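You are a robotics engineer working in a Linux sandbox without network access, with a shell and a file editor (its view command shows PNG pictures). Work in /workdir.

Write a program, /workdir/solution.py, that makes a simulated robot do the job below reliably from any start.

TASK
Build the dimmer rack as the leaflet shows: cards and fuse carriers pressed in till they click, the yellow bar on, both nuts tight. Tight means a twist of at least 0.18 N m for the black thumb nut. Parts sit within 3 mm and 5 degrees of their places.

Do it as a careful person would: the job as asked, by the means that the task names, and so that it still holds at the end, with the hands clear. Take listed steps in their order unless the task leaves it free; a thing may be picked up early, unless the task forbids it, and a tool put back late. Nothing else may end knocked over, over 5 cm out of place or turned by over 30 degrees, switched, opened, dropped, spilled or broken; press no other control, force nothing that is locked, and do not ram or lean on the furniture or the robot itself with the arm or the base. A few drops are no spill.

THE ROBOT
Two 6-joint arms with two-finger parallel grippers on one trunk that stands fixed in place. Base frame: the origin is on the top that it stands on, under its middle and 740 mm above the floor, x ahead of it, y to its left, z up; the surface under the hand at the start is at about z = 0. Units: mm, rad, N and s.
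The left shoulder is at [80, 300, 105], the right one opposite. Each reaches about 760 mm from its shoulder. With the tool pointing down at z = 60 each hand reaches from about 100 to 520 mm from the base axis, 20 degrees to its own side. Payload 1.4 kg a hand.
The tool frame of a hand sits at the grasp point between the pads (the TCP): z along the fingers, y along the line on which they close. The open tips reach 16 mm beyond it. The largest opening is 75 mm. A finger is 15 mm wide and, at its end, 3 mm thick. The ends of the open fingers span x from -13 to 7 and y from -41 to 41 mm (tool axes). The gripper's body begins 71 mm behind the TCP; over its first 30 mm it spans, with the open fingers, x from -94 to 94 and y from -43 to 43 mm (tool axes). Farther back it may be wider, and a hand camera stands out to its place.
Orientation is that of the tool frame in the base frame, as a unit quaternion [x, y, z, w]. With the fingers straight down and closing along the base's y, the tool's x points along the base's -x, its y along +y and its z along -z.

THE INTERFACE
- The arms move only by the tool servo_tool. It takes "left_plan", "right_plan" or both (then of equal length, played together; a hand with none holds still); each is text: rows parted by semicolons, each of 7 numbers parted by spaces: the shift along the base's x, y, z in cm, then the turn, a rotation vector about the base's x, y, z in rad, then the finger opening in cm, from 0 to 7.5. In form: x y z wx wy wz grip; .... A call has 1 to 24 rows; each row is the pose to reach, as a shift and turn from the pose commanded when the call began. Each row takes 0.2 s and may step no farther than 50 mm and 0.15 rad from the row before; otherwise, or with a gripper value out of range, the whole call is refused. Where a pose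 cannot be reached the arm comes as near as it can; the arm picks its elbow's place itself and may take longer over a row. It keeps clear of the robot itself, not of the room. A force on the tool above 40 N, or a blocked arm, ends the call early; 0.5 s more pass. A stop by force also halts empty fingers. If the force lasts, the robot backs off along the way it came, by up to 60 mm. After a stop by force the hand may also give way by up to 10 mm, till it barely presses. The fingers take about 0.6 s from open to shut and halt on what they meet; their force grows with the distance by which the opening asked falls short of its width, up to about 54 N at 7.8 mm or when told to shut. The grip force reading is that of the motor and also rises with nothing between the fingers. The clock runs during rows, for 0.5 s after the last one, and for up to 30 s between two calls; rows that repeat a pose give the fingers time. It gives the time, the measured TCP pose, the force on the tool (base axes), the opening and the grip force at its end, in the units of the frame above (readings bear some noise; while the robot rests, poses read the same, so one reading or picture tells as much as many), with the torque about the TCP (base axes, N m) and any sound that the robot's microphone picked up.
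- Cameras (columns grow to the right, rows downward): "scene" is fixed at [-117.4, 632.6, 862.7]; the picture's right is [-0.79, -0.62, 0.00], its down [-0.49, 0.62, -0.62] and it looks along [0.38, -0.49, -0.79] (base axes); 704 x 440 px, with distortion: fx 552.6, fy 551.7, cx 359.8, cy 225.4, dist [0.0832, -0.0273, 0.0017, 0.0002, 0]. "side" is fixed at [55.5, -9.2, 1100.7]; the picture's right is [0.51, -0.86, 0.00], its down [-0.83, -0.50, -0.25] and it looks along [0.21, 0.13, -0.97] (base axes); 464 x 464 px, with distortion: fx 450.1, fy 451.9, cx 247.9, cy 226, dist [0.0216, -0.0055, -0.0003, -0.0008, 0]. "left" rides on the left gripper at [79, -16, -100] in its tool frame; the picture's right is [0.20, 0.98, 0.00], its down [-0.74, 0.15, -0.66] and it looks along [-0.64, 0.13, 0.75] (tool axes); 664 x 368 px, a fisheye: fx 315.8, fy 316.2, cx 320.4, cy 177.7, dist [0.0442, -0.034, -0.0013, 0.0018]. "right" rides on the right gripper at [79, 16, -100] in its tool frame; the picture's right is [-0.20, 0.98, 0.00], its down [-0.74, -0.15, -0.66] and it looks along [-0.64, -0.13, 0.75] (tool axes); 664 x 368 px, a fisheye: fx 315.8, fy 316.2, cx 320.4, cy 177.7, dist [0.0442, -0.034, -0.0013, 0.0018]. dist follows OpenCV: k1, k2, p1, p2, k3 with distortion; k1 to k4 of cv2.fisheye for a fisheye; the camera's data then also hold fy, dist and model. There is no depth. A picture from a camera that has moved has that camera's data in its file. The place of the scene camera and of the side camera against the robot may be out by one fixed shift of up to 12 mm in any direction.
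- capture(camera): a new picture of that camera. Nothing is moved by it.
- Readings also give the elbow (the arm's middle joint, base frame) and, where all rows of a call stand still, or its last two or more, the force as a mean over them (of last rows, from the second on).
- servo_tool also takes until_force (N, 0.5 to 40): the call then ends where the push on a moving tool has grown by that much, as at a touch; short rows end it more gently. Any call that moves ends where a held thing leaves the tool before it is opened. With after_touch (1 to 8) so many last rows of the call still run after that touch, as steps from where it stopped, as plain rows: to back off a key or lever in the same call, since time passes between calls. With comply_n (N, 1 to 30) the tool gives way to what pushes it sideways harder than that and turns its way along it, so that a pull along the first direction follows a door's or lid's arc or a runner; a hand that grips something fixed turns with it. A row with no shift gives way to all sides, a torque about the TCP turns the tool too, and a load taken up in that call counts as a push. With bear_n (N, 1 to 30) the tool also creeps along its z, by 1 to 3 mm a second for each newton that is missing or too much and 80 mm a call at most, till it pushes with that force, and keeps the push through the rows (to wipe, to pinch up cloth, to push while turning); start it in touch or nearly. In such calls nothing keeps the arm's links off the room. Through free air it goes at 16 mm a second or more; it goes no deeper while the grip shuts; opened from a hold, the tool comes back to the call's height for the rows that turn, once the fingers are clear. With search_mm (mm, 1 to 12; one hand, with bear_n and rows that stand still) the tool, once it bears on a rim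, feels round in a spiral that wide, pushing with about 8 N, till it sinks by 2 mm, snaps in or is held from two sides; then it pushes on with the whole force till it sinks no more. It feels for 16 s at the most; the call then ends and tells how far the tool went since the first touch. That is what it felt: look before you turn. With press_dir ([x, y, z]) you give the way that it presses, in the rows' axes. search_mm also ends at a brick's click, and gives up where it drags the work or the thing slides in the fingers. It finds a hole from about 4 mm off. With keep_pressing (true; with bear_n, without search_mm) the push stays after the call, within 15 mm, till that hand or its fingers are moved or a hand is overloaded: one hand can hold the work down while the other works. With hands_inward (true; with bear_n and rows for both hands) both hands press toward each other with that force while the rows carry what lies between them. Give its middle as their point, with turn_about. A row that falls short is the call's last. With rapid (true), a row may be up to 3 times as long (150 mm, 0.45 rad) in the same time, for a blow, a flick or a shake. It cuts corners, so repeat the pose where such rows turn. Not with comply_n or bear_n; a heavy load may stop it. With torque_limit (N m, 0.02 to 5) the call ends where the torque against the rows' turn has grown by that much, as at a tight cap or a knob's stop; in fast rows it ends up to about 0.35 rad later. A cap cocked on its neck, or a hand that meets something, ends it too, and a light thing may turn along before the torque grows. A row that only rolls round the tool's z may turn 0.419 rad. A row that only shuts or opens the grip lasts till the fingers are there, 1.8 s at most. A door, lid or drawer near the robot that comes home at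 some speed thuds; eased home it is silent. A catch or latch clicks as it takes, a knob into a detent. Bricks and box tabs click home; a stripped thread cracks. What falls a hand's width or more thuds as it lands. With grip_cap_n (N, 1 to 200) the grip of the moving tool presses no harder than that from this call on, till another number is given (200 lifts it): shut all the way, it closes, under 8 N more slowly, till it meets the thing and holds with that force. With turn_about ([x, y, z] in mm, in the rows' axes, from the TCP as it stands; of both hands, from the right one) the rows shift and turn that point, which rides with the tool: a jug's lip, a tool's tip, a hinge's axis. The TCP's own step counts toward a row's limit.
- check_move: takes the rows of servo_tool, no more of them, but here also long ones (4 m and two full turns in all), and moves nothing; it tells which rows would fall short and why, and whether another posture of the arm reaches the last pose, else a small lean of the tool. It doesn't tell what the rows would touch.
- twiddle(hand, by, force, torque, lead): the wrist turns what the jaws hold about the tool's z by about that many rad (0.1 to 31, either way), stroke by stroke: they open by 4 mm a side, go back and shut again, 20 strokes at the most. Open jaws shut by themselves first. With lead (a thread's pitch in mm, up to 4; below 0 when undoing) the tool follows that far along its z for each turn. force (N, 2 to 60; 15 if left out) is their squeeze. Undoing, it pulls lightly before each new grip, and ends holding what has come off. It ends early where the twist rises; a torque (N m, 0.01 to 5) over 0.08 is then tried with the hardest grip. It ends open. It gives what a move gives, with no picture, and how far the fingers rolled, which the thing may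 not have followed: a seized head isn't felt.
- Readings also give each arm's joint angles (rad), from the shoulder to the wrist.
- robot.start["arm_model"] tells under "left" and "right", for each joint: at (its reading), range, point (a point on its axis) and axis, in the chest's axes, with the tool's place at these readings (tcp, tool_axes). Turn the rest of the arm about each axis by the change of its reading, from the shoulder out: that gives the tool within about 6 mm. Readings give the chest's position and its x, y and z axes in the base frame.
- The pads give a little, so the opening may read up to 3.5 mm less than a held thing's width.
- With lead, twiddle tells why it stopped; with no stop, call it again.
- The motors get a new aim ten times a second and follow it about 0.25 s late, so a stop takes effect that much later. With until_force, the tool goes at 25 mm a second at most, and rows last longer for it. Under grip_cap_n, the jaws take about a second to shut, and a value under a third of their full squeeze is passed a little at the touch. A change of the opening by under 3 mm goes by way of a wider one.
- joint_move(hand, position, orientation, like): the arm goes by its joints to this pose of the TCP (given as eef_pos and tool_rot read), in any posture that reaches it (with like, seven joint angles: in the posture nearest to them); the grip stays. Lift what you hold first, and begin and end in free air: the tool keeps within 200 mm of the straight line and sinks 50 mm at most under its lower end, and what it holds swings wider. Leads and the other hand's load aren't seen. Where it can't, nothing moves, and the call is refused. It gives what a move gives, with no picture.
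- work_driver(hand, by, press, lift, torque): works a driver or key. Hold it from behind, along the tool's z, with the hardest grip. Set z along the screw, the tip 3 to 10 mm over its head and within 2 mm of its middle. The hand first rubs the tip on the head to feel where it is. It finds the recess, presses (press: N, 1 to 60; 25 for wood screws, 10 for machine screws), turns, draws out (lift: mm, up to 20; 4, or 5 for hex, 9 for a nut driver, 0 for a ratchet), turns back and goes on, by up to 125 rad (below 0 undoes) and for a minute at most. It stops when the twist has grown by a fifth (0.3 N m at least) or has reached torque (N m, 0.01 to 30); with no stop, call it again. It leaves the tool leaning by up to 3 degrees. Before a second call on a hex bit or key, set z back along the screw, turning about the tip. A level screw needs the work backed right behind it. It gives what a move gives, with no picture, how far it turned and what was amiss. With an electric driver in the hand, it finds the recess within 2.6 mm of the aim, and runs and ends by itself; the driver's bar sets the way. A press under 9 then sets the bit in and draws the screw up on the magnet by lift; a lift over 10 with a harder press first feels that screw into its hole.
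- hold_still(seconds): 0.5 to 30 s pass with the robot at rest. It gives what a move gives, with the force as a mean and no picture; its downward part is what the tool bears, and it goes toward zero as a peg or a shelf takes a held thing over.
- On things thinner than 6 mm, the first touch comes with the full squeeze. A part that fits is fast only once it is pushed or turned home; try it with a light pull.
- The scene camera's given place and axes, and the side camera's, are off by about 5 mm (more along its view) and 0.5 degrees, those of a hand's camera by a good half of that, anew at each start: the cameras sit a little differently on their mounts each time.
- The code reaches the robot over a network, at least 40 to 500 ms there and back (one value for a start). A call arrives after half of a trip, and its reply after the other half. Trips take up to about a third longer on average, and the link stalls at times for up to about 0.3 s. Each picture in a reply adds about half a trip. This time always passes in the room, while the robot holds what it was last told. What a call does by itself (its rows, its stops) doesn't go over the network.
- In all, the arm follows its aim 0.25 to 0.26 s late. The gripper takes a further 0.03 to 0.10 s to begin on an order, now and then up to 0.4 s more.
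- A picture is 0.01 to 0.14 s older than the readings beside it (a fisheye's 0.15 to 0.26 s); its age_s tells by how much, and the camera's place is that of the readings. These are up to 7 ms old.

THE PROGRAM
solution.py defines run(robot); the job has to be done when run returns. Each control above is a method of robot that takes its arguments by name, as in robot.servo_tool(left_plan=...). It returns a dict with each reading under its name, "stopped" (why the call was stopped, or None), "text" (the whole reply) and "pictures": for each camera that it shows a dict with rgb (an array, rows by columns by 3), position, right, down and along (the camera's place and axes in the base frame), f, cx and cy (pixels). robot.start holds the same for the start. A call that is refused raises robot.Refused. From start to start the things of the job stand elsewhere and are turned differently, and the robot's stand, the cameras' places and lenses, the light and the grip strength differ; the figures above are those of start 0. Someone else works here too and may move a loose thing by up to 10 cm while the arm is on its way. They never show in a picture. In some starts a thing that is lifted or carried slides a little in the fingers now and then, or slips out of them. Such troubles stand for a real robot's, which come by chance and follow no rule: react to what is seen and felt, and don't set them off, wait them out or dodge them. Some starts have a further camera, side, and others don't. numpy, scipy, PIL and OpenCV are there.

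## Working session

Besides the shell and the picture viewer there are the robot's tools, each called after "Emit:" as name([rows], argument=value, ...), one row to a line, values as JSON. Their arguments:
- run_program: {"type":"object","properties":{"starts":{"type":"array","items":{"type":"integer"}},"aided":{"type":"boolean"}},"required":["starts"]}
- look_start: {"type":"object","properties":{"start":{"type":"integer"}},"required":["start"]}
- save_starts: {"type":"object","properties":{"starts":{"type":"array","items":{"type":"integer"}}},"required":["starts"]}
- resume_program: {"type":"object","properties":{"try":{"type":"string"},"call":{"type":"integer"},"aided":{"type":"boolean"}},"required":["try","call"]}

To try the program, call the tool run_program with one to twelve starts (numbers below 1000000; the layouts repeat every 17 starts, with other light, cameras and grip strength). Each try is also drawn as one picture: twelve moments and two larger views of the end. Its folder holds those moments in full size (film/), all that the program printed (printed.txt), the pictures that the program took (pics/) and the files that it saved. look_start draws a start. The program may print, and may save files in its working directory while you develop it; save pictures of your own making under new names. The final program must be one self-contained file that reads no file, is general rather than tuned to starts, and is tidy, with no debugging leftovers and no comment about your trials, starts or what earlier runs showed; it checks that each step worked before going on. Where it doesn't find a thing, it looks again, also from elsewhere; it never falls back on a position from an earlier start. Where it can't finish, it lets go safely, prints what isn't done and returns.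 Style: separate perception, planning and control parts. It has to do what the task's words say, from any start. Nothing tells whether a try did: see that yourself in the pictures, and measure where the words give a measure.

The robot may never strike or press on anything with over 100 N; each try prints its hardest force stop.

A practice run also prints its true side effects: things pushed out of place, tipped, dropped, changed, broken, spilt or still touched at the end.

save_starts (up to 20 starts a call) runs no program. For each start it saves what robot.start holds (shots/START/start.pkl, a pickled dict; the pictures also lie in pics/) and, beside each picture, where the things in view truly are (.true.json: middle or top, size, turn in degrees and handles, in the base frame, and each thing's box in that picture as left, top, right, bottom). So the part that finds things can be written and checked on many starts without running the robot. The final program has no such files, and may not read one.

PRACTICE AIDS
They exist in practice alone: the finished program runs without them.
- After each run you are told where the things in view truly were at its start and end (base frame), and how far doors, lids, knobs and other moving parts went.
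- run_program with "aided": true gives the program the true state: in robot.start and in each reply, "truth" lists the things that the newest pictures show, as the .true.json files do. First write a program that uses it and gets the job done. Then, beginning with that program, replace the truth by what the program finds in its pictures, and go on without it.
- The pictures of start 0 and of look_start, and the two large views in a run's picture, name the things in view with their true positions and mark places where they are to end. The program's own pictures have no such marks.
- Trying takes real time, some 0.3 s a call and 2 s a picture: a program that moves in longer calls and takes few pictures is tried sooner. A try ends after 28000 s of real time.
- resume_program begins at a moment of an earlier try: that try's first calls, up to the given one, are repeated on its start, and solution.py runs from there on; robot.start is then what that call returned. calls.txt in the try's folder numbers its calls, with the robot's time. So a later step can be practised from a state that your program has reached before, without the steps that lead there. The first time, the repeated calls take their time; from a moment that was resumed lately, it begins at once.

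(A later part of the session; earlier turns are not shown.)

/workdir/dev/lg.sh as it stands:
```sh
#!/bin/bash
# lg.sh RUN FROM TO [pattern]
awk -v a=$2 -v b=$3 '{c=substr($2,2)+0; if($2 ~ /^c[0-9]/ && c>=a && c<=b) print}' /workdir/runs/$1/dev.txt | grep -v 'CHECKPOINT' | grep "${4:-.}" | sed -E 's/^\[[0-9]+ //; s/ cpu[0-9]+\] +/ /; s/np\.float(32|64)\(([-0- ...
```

```bash
cd /workdir; for r in runs/022_*; do echo "== ${r:5}"; W=150 dev/lg.sh ${r:5} 0 2000 'TROUBLE\|REFUSED\|drag\|cramped\|leant\|reach\|blocked\|left the tool\|passed its'; done
```

```text
== 022_start34
c258 v74 TROUBLE there is no free way for the right arm 
== 022_start36
c209 v62 TROUBLE the fingers didn't get the triac card 
c273 v77 TROUBLE the fingers didn't get the triac card 
c287 v81 TROUBLE the fingers didn't get the triac card 
c293 v84 route triac card [143.76 215.43 22.11] pick cramped left pass the triac card in slot 5 cost 6.8 w2@[40. 0. 16.] z[0. 0. 1.] x[1. 0. 0.] w11@[
c512 v157 right {'24} t 1038.0 F [0.2, -0.2, 0.2] Mz 0.02 gap 75.0 0.2 {'right hand out of reach, approached as far as the arm can': 'row 8 (row 8: th
c512 v157 TROUBLE the right arm can't draw back 
c513 v157 right {'13} t 1039.0 F [0.0, 0.6, 0.3] Mz 0.01 gap 75.0 0.1 {'right hand out of reach, approached as far as the arm can': 'row 1 (row 1: the
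c513 v157 TROUBLE the right arm can't draw back 
c514 v157 right {'14} t 1040.0 F [-0.1, -0.1, 0.5] Mz 0.0 gap 75.0 0.0 {'right hand out of reach, approached as far as the arm can': 'row 1 (row 1: th
c514 v157 TROUBLE the right arm can't draw back 
c515 v157 right {'14} t 1041.1 F [0.1, -0.2, -0.7] Mz 0.0 gap 75.0 0.0 {'right hand out of reach, approached as far as the arm can': 'row 1 (row 1: th
c515 v157 TROUBLE the right arm can't draw back 
c516 v157 right {'17} t 1042.2 F [-0.2, -0.1, 0.0] Mz 0.0 gap 75.0 0.1 {'right hand out of reach, approached as far as the arm can': 'row 1 (row 1: th
c516 v157 TROUBLE the right arm can't draw back 
c517 v157 right {'14} t 1043.2 F [0.2, 1.8, -0.7] Mz 0.02 gap 75.0 0.0 {'right hand out of reach, approached as far as the arm can': 'row 1 (row 1: th
c517 v157 TROUBLE the right arm can't draw back 
c518 v157 right {'13} t 1044.3 F [0.0, 0.1, -0.5] Mz -0.03 gap 75.0 0.0 {'right hand out of reach, approached as far as the arm can': 'row 1 (row 1: t
c518 v157 TROUBLE the right arm can't draw back 
c519 v157 right {'14} t 1045.3 F [0.0, -0.3, -0.1] Mz 0.0 gap 75.0 0.0 {'right hand out of reach, approached as far as the arm can': 'row 1 (row 1: th
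c519 v157 TROUBLE the right arm can't draw back 
c520 v157 right {'14} t 1046.3 F [-0.2, -0.1, 0.6] Mz 0.02 gap 75.0 0.1 {'right hand out of reach, approached as far as the arm can': 'row 1 (row 1: t
c520 v157 TROUBLE the right arm can't draw back 
c521 v157 right {'13} t 1047.4 F [-0.7, 0.0, 0.4] Mz -0.01 gap 75.0 0.1 {'right hand out of reach, approached as far as the arm can': 'row 1 (row 1: t
c521 v157 TROUBLE the right arm can't draw back 
c522 v157 right {'13} t 1048.5 F [0.4, 0.3, 0.0] Mz -0.02 gap 75.0 0.0 {'right hand out of reach, approached as far as the arm can': 'row 1 (row 1: th
c522 v157 TROUBLE the right arm can't draw back 
c523 v157 right {'14} t 1049.7 F [0.2, 0.5, 0.0] Mz -0.02 gap 75.0 0.0 {'right hand out of reach, approached as far as the arm can': 'row 1 (row 1: th
c523 v157 TROUBLE the right arm can't draw back 
== 022_start38
c110 v34 TROUBLE there is no free way for the right arm 
c153 v47 route triac card [ 77.26 321.92 33.93] pick cramped left fit the triac card in slot 2 cost 3.5 w11@[ 9. 0. 92.] z[ 0.5 0. -0.9] x[-0.9 0. -0.
c255 v72 TROUBLE the triac card has slid in the fingers 
== 022_start39
c102 v31 route power card [ 2.39 285.63 34.57] pick cramped left fit the power card in slot 1 cost 3.7 w11@[ 9. 0. 92.] z[ 0.5 0. -0.9] x[-0.9 0. -0.5
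c378 v108 TROUBLE the fuse carrier isn't where it was 
== 022_start40
c95 v29 route power card [137.19 227.34 21.92] pick cramped left pass the power card in slot 1 cost 8.4 w2@[44. 10. 79.] z[ 0.3 -1. 0. ] x[-1. -0.3 0.
c149 v43 TROUBLE the triac card isn't where it was 
c208 v61 route triac card [ 63.05 326.89 38.05] pick cramped left fit the triac card in slot 4 cost 4.6 w11@[ 9. 0. 92.] z[ 0.5 0. -0.9] x[-0.9 0. -0.
c217 v62 TROUBLE the fingers didn't get the triac card 
c225 v65 route triac card [ 64.96 327.17 38.7 ] pick cramped left fit the triac card in slot 4 cost 4.5 w11@[17. 0. 92.] z[ 0.5 0. -0.9] x[-0.9 0. -0.
c308 v89 TROUBLE there is no free way for the right arm 
c372 v105 TROUBLE there is no free way for the right arm 
== 022_start43
c67 v26 route control card [ 78.41 -234.21 31.98] pick cramped right pass the control card in slot 3 cost 8.2 w2@[-43. -10. 79.] z[0.3 1. 0. ] x[-1. 0
c71 v27 TROUBLE the control card isn't where it was 
c77 v30 route control card [ 75.73 -246.5 35.1 ] pick cramped right fit the control card in slot 3 cost 6.6 w11@[ 2. 0. 90.] z[ 0.9 0. -0.5] x[-0.5 0.
c156 v51 TROUBLE there is no free way for the left arm 
c319 v94 TROUBLE there is no free way for the right arm 
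c319 v94 TROUBLE there is no free way for the right arm 
c320 v94 right {'24} t 740.7 F [1.1, -0.2, 1.5] Mz 0.06 gap 0.0 39.7 stopped in row 17 (right hand): the held thing left the tool {'heard': 'thud'}
c320 v94 TROUBLE the fuse carrier has slipped out 
c441 v129 TROUBLE the fuse carrier has slid in the fingers 
c445 v131 TROUBLE the fuse carrier isn't where it was 
== 022_start45
c97 v33 route control card [-229.49 -57.42 9. ] pick cramped right lay the control card in slot 3 cost 10.5 w2@[46. 10. 79.] z[-0.3 -1. 0. ] x[-1. 0.3
c98 v33 TROUBLE there is no free way for the right arm 
c98 v33 route control card [-229.49 -57.42 9. ] pick cramped right lay the control card in slot 3 cost 11.4 w2@[44. 10. 79.] z[ 0.3 -1. 0. ] x[-1. -0.
c342 v94 TROUBLE there is no free way for the right arm 
c342 v94 TROUBLE there is no free way for the right arm 
== 022_start46
c112 v32 left {'7} t 273.7 F [0.1, -0.1, 0.1] Mz 0.0 gap 0.0 43.1 stopped in row 7 (left hand): the held thing left the tool 
c112 v32 TROUBLE the power card has slipped out 
c217 v59 left {'7} t 496.2 F [0.9, -0.1, 0.3] Mz 0.02 gap 0.0 40.7 stopped in row 7 (left hand): the held thing left the tool 
c217 v59 TROUBLE the triac card has slipped out 
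c237 v63 left {'7} t 538.0 F [0.0, -0.8, 0.1] Mz -0.03 gap 0.0 42.7 stopped in row 7 (left hand): the held thing left the tool 
c237 v63 TROUBLE the triac card has slipped out 
== 022_start47
c61 v20 TROUBLE there is no free way for the right arm 
c61 v20 TROUBLE there is no free way for the right arm 
c61 v20 TROUBLE there is no free way for the right arm 
c61 v20 TROUBLE there is no free way for the right arm 
c61 v20 TROUBLE there is no free way for the right arm 
c61 v20 TROUBLE there is no free way for the right arm 
c61 v20 TROUBLE there is no free way for the right arm 
c61 v20 TROUBLE there is no free way for the right arm 
c61 v20 TROUBLE there is no free way for the right arm 
c61 v20 TROUBLE there is no free way for the right arm 
== 022_start48
c25 v8 left {'12} t 66.0 F [0.3, 0.3, -0.2] Mz -0.02 gap 75.0 0.1 stopped in row 11 (left hand): the arm was blocked (upper arm on something outside) 
c241 v68 TROUBLE the triac card isn't where it was 
c555 v143 TROUBLE the fingers didn't get the nut 
c574 v147 TROUBLE the fingers didn't get the nut 
c581 v150 TROUBLE no nut can be taken up 
c600 v154 TROUBLE the fingers didn't get the nut 
c616 v158 TROUBLE the fingers didn't get the nut 
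c623 v161 drag nut [-162.88 -307.77 9.49] right [ 0. 0. -1.] [ -9.55 -54.16 0. ]
c631 v162 dragged [ -9.48 -51.21 -7.08] [ -9.55 -54.16 0. ] F [ 0.1 0. -0.2] ('black', [165.0, -353.0, 13.0], -79.0, 90)
c661 v172 TROUBLE the nut has slid in the fingers 
== 022_start49
== 022_start50
c250 v74 TROUBLE the triac card isn't where it was 
```

View /workdir/runs/022_start45/film.png

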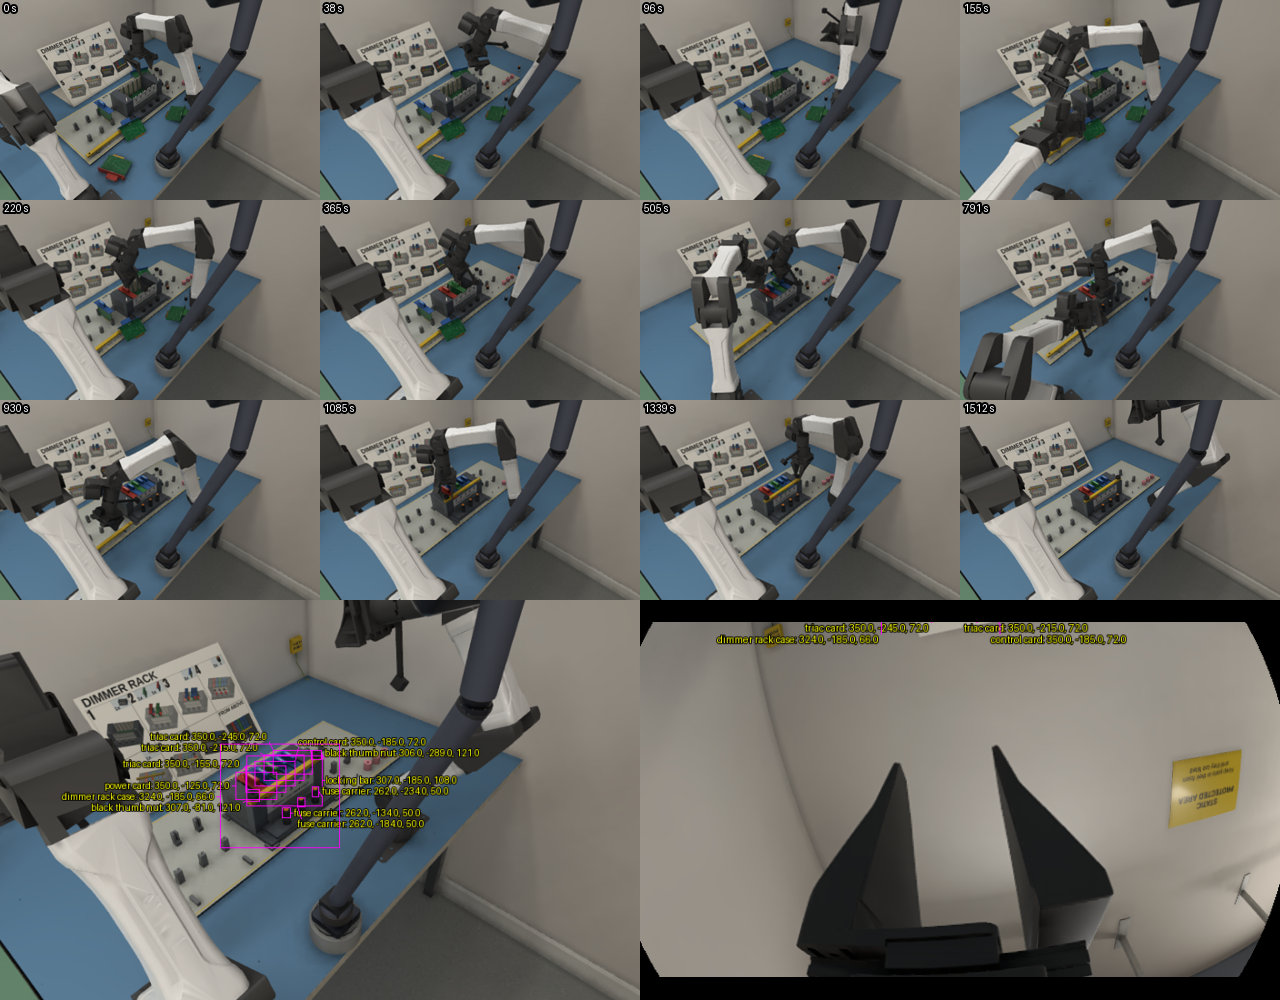

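```bash
cd /workdir; ls; wc -l src/*.py; cat src/f_plan.py
```

```text
dev
pics
runs
shots
solution.py
src
start0
tmp
   173 src/a_base.py
   249 src/b_shapes.py
   267 src/c_view.py
   162 src/d_calib.py
   205 src/d_find.py
   182 src/e_scene.py
   158 src/f_plan.py
   356 src/f_plan2.py
   153 src/g_control.py
   173 src/h_job.py
   168 src/i_handle.py
   214 src/j_fit.py
   133 src/k_job.py
  2593 total


# =====================================================================================
# Planning, part 1: clearance, paths and places to look from
# =====================================================================================

TRAVEL_MARGIN = 18.0
REST = np.array([0.0, -0.62, -0.3, 1.3, 0.0, 0.0])
JOINT_COST = np.array([1.0, 1.0, 0.8, 0.5, 0.5, 0.4])
LINK_BALLS = np.array([(0, 0.62, 42), (0, 0.8, 42), (0, 1.0, 50), (1, 0.2, 46), (1, 0.4, 42), (1, 0.6, 42), (1, 0.8, 42),
                       (1, 1.0, 48), (2, 0.5, 42), (2, 1.0, 38), (3, 1.0, 42)])


def ball_clearance(centres, radii, obstacles, within):
    """The least distance of each row of balls from the obstacles, at most the given bound."""
    best = np.full(len(centres), within, np.float32)
    for group in (radii < 6, radii >= 6):
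        if group.any() and len(centres):
            points, size = np.float32(centres[:, group]), np.float32(radii[group])
            reach = within + size.max()
            low, high = points.min(axis=1) - reach, points.max(axis=1) + reach
            for body, T in obstacles:
                middle = apply(T, body.middle)
                near = np.flatnonzero(np.linalg.norm(middle - np.clip(middle, low, high), axis=1) < body.radius)
                if len(near):
                    local = (points[near] - np.float32(T[:3, 3])) @ np.float32(T[:3, :3])
                    best[near] = np.minimum(best[near], (body.distance(local, reach) - size).min(axis=1))
    return best


def guard_clearance(hand, q, opening):
    """How far a hand is from where the robot halts it to guard the arms' feet, its upper arm and the stand."""
    starts, ends, _, tool = link_ends(hand, q)
    out = 0.35 * opening
    balls = np.array([(0, 11 + out, 4, 20), (0, -11 - out, 4, 20), (-10, 17 + out, -55, 31), (-10, -17 - out, -55, 31),
                      (-50, 0, -66, 70), (-44, 0, -130, 30), (*MOUNT[hand][:2, 3], -112, 25)])
    centres = np.concatenate([apply(tool, balls[:, :3]), ends[:, 1:3]], axis=1)
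    rods = [(starts[:, :1], ends[:, :1], 36), (30 * EX, 400 * EZ - 153 * EX, 25)]
    for base in ARM_BASE.values():
        rods += [(base + (14, -86, -61), base + (14, 86, -61), 16), (base - 29 * EZ, base - 10 * EZ, 48)]
    room = np.inf
    for a, b, radius in rods:
        share = np.clip(((centres - a) * (b - a)).sum(axis=-1) / ((b - a) ** 2).sum(axis=-1), 0, 1)
        room = np.minimum(room, np.linalg.norm(centres - a - share[..., None] * (b - a), axis=-1) - radius)
    return (room - np.r_[balls[:, 3], 58, 35]).min(axis=1)


def arm_clearance(model, q, balls, obstacles, within=30.0):
    """The least distance from the obstacles for an arm at some joint readings, with balls that ride on its tool
    (a fingertip first)."""
    starts, ends, _, tool = link_ends(model.hand, q + model.bend(q))
    link, share = LINK_BALLS[:, 0].astype(int), LINK_BALLS[:, 1:2]
    centres = np.concatenate([apply(tool, balls[:, :3]), starts[:, link] * (1 - share) + ends[:, link] * share], 1)
    room = ball_clearance(apply(model.base, centres), np.r_[balls[:, 3], LINK_BALLS[:, 2]], obstacles, within)
    return np.minimum(room, 3 * (guard_clearance(model.hand, q, 2 * balls[0, 1]) - 3))


def joint_line(a, b, step=0.035):
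    return np.linspace(a, b, int(np.linalg.norm((b - a) * JOINT_COST) / step) + 2)


def plan_path(model, start, goal, balls, obstacles, rng):
    """Joint readings along a way that keeps clear; near its ends it may be as tight as they are."""
    ends = np.array([start, goal])
    end_room, end_tools = arm_clearance(model, ends, balls, obstacles), model.tool(ends)

    def is_free(a, b):
        line = joint_line(a, b)
        away = [np.add(*np.multiply(gap_between(model.tool(line), T), [[1], [80]])) for T in end_tools]
        needed = np.minimum(TRAVEL_MARGIN, np.min([room - 1.5 + 0.12 * d for room, d in zip(end_room, away)], 0))
        return (arm_clearance(model, line, balls, obstacles, TRAVEL_MARGIN + 1) >= needed).all()

    def stations(count):
        """Free joint readings, some between the ends and drawn back, some just above either end."""
        share = np.clip(rng.uniform(-0.4, 1.4, (count, 1)), 0, 1)
        between = start + share * (goal - start) + rng.uniform(0.1, 1.2, (count, 1)) * (
            rng.normal(0, 0.25, (count, 6)) / JOINT_COST + (0, -0.4, -0.15, 0, 0, 0))
        lifts = rng.uniform(15, 110, (count // 4, 1, 1)) * (EZ + rng.normal(0, 0.4, (count // 4, 2, 3)))
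        above = model.joints(moved(end_tools, lifts).reshape(-1, 4, 4))[0]
        q = np.clip(np.r_[between, above], JOINT_LOW + 0.08, JOINT_HIGH - 0.08)
        return q[(model.joints(model.tool(q))[1] > 0.02) & (arm_clearance(model, q, balls, obstacles) > TRAVEL_MARGIN)]

    nodes, known = ends, {}
    for count in (0, 60, 120, 200, 300):
        nodes = np.r_[nodes, stations(count)] if count else nodes
        for _ in range(100):
            lengths = np.linalg.norm((nodes[:, None] - nodes) * JOINT_COST, axis=2) + 0.1
            for (i, j), free in known.items():
                lengths[i, j] = lengths[j, i] = lengths[i, j] * free
            total, before = dijkstra(lengths, indices=1, return_predecessors=True)
            if not np.isfinite(total[0]):
                break
            route = [0]
            while route[-1] != 1:
                route.append(before[route[-1]])
            for i, j in zip(route, route[1:]):
                if (i, j) not in known:
                    known[i, j] = is_free(nodes[i], nodes[j])
                if not known[i, j]:
                    break
            else:
                return nodes[route]
    return None


class Sight:
    """Points that are to be seen, and how well the views so far pin each of them down."""

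    def __init__(self, points, distance, normals=None):
        self.points, self.distance, self.normals = np.asarray(points, float), distance, normals
        self.information = np.tile(np.eye(3) / 4, (len(self.points), 1, 1))

    def quality(self, cameras, lens, free_cells):
        """How well each camera would show each point if nothing but its own fingers were in the way."""
        seen = apply(inv(cameras), self.points)
        pixels, span = lens.project(seen), np.linalg.norm(seen, axis=-1)
        column, row = np.moveaxis(np.clip(pixels // 2, 0, np.array(free_cells.shape[::-1]) - 1).astype(int), -1, 0)
        rays = (self.points - cameras[:, None, :3, 3]) / span[..., None]
        facing = np.clip(-1.5 * (rays * (EZ if self.normals is None else self.normals)).sum(axis=-1), 0, 1)
        return free_cells[row, column] * facing * np.minimum(self.distance / span, 1.15) ** 2, rays, span

    def unhidden(self, camera, rays, span, things):
        return cast(things, camera[:3, 3], rays)[0] > span - 3

    def gain(self, quality, rays):
        doubt = np.linalg.inv(self.information)
        across = np.trace(doubt, axis1=1, axis2=2) - np.einsum("...pi,pij,...pj->...p", rays, doubt, rays)
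        return np.log1p(quality * across).mean(axis=-1)

    def note(self, camera, lens, free_cells, things):
        quality, rays, span = (a[0] for a in self.quality(camera[None], lens, free_cells))
        quality = quality * self.unhidden(camera, rays, span, things)
        self.information += quality[:, None, None] * (np.eye(3) - rays[:, :, None] * rays[:, None])


def plan_views(model, now, sight, lens, free_cells, balls, obstacles, things, rng):
    """Joint readings from which the camera adds most to the sight, the best first, with their gains."""
    count = 5000
    doubt = np.trace(np.linalg.inv(sight.information), axis1=1, axis2=2)
    aims = sight.points[rng.choice(len(doubt), count, p=doubt / doubt.sum())]
    rays = unit(rng.normal(0, 1, (count, 3)) * (1, 1, 0.5) - 1.1 * EZ)
    clear = lens.cell_rays[(free_cells > 0.9) & (lens.cell_rays[..., 2] > 0.85)]
    turns = frame(rays, rng.normal(0, 1, (count, 3))) @ np.swapaxes(frame(rng.choice(clear, count), EY), 1, 2)
    cameras = pose(turns, aims - rays * sight.distance * rng.uniform(0.85, 1.5, (count, 1)))
    q, margin = model.joints(cameras @ inv(model.mount))
    usable = np.flatnonzero((margin > 0.07) & (abs(q[:, 0]) < 1.7) & (rays[:, 2] < -0.1))[:500]
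    q, cameras = q[usable], cameras[usable]
    if not len(q):
        return []
    free = np.flatnonzero(arm_clearance(model, q, balls, obstacles, TRAVEL_MARGIN + 1) > TRAVEL_MARGIN)
    q, cameras = q[free], cameras[free]
    quality, rays, span = sight.quality(cameras, lens, free_cells)
    handy = 1 / (1 + 0.08 * np.linalg.norm((q - now) * JOINT_COST, axis=1))
    ranked = []
    for k in np.argsort(-sight.gain(quality, rays) * handy)[:20]:
        gain = sight.gain(quality[k] * sight.unhidden(cameras[k], rays[k], span[k], things), rays[k])
        ranked.append((gain * handy[k], q[k]))
    return sorted(ranked, key=lambda pair: -pair[0])
```

```bash
cd /workdir; cat src/h_job.py
```

```text
# =====================================================================================
# The job, part 1: getting about and looking
# =====================================================================================


def slab(top):
    return [(Body([box((-330, 420), (-700, 700), (-10, top), ANY, traced=False)]), ORIGIN)]


def bench_points(x, y, step):
    points = np.array([(a, b, 15.0) for a in np.arange(*x, step) for b in np.arange(*y, step)])
    return points[FIXTURE.distance(points + 25 * EZ) > 5]


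class Looker:
    """Moves the arms through free air and keeps the scene up to date."""

    def __init__(self, robot):
        self.scene = Scene(robot)
        self.arms, self.rng = self.scene.arms, self.scene.rng

    def balls(self, arm):
        balls = gripper_balls(arm.hand, round(max(arm.gap, arm.opening)))
        return np.r_[balls, load_balls(arm.load.kind, arm.hold)] if arm.load else balls

    def path(self, arm, goal):
        return plan_path(arm.model, arm.aimed_q, goal, self.balls(arm), self.scene.obstacles(arm.hand), self.rng)

    def travel(self, arm, goal, opening=None):
        """Takes an arm to joint readings; the other one makes way if it has to and can."""
        other = self.arms[other_hand(arm.hand)]
        if gap_between(arm.aim, arm.read)[0] > 6 and np.linalg.norm(arm.force) < 3.5:
            arm.aim = arm.read
        if opening is not None and opening < arm.opening - 5:
            arm.grip(opening)
        arm.opening = arm.opening if opening is None else opening
        room = arm_clearance(arm.model, goal[None], self.balls(arm), other.model.things(other.q, other.gap), 50.0)[0]
        path = self.path(arm, goal) if other.load or room > 45 else None
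        if path is None and not other.load:
            self.park(other)
            path = self.path(arm, goal)
        if path is None:
            raise Trouble("there is no free way for the %s arm" % arm.hand)
        if arm.follow(path, 0.7 if arm.load else 1.0, rest=2):
            raise Trouble("the %s arm was stopped on its way" % arm.hand, arm.tool[:3, 3])

    def travel_to(self, arm, tool, opening=None):
        self.travel(arm, arm.model.joints(tool)[0], opening)

    def park(self, arm):
        if np.abs(arm.aimed_q - REST).max() > 0.1:
            path = self.path(arm, REST)
            if path is None or arm.follow(path):
                raise Trouble("the %s arm can't draw back" % arm.hand)

    def free_arms(self):
        return [arm for arm in self.arms.values() if not arm.load]

    def view_options(self, arm, sight):
        scene = self.scene
        obstacles = scene.obstacles(arm.hand)
        return plan_views(arm.model, arm.q, sight, scene.lens[arm.hand], scene.free_cells(arm.hand, FULL_OPENING),
                          gripper_balls(arm.hand, FULL_OPENING), obstacles,
                          [t for t in obstacles if not any(t is u for u in scene.unseen)], self.rng)

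    def note(self, sight, view):
        sight.note(view.camera, view.lens, self.scene.free_cells(view.hand, view.stances[view.hand][1]),
                   self.scene.things() + view.robot_parts[3:])

    def gather(self, sight, count, arms, take=None):
        """Takes so many views of a sight, each from where it adds most."""
        views = []
        for _ in range(count):
            options = sorted(((gain, arm.hand, q) for arm in arms for gain, q in self.view_options(arm, sight)[:3]),
                             key=lambda option: -option[0])
            for _, hand, q in options[:3]:
                try:
                    self.travel(self.arms[hand], q, FULL_OPENING)
                except Trouble:
                    continue
                views.append((take or self.scene.look)(hand))
                self.note(sight, views[-1])
                break
        return views

    def survey(self):
        """Finds the fixture from high up, then the parts from nearer by."""
        scene, views = self.scene, []
        for arm in self.arms.values():
            arm.follow([REST])
        scene.unseen = slab(175) + [(Body([box((170, 900), (-700, 700), (0, 300), ANY, traced=False),
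                                          box((-900, 900), (-900, -470), (0, 900), ANY, traced=False)]), ORIGIN)]
        for _ in range(3):
            for arm, side in zip(self.arms.values(), (1, -1)):
                sight = Sight(bench_points((-170, 171), (-250, 451), 40.0) * (1, side, 1), 380.0)
                views += self.gather(sight, 3, [arm], scene.snap)
                self.park(arm)
            if scene.calibrate(views):
                break
        else:
            raise Trouble("the kitting board isn't to be seen")
        scene.unseen = slab(125) + [(LEAFLET, shift(265, y)) for y in (-110, 90)]
        sight = Sight(bench_points((-300, 201), (-540, 521), 30.0), 300.0)
        for view in views:
            self.note(sight, view)
        for arm in self.arms.values():
            views += self.gather(sight, 6, [arm])
            self.park(arm)
            sight_fingers([view for view in views if view.hand == arm.hand], arm.model)
            arm.model.refit()
        scene.find_missing(views)
        scene.unseen = []

    def search(self, kind, near=None):
        """Looks for missing parts till one of a kind is found: near a place first, then all over the bench."""
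        scene, arms = self.scene, self.free_arms()
        scene.unseen, wanted = slab(125), scene.missing()[kind]
        boxes = [(BENCH_LOW, BENCH_HIGH, 8)] * 2
        if near is not None:
            boxes.insert(0, (near - (150, 150, 400), near + (150, 150, 400), 4))
        try:
            for low, high, count in boxes:
                low, high = np.maximum(low, BENCH_LOW), np.minimum(high, BENCH_HIGH)
                sight = Sight(bench_points((low[0], high[0]), (low[1], high[1]), 30.0), 280.0)
                scene.find_missing(self.gather(sight, count, arms), low, high)
                if scene.missing()[kind] < wanted:
                    return
        finally:
            scene.unseen = []
        raise Trouble("a %s is nowhere to be seen" % kind)

    def look_round(self, parts, count):
        """Views of some parts from several sides."""
        scene = self.scene
        skins = [apply(scene.pose_of(part), SKINS[part.kind][0].points) for part in parts]
        scene.unseen = slab(125)
        views = self.gather(Sight(np.concatenate([skin[::len(skin) // 20 + 1] for skin in skins]), 240.0),
                            count, self.free_arms())
        scene.unseen = []
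        return views

    def review(self, point):
        """Looks at the parts around a point again, and searches for those that are gone."""
        scene = self.scene
        parts = [part for part in scene.parts if not part.place
                 and np.linalg.norm((scene.middle_of(part) - point)[:2]) < 140]
        views = self.look_round(parts, 3) if parts else []
        gone = [part for part in parts if not scene.locate(part, views, 3.0, 0.1) and not scene.holder(part)]
        scene.parts = [part for part in scene.parts if part not in gone]
        for part in gone:
            if scene.missing()[part.kind]:
                self.search(part.kind, scene.middle_of(part))

    def watch(self, arm, place):
        """Takes a view with the free hand of what the working hand's camera sees least well:
        the lower end of the held part and the fixture around its place."""
        scene, helper = self.scene, self.arms[other_hand(arm.hand)]
        skin, T = SKINS[arm.load.kind][0], scene.pose_of(arm.load)
        low = np.flatnonzero((skin.points[:, 2] < 40) & (abs(skin.normals[:, 2]) < 0.5))[::3]
        away = np.linalg.norm(FIXTURE.edge - apply(place.T, place.rim * EZ), axis=1)
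        around = self.rng.choice(np.argsort(away)[:400], len(low) // 2 + 1)
        sight = Sight(np.r_[apply(T, skin.points[low]), FIXTURE.edge[around]], 200.0,
                      np.r_[skin.normals[low] @ T[:3, :3].T, unit(FIXTURE.sides[around].sum(axis=1))])
        sight.note(arm.tool @ arm.model.mount, scene.lens[arm.hand], scene.free_cells(arm.hand, arm.gap), [])
        scene.unseen = [(body, moved(B, -drop * EZ)) for body, B in arm.model.things(arm.q, arm.gap)
                        for drop in (place.leeway.rise / 2, place.leeway.rise)]
        views = self.gather(sight, 1, [helper])
        if not views:
            self.park(helper)
        scene.unseen = []
        return [view for view in views if view.sighting]
```

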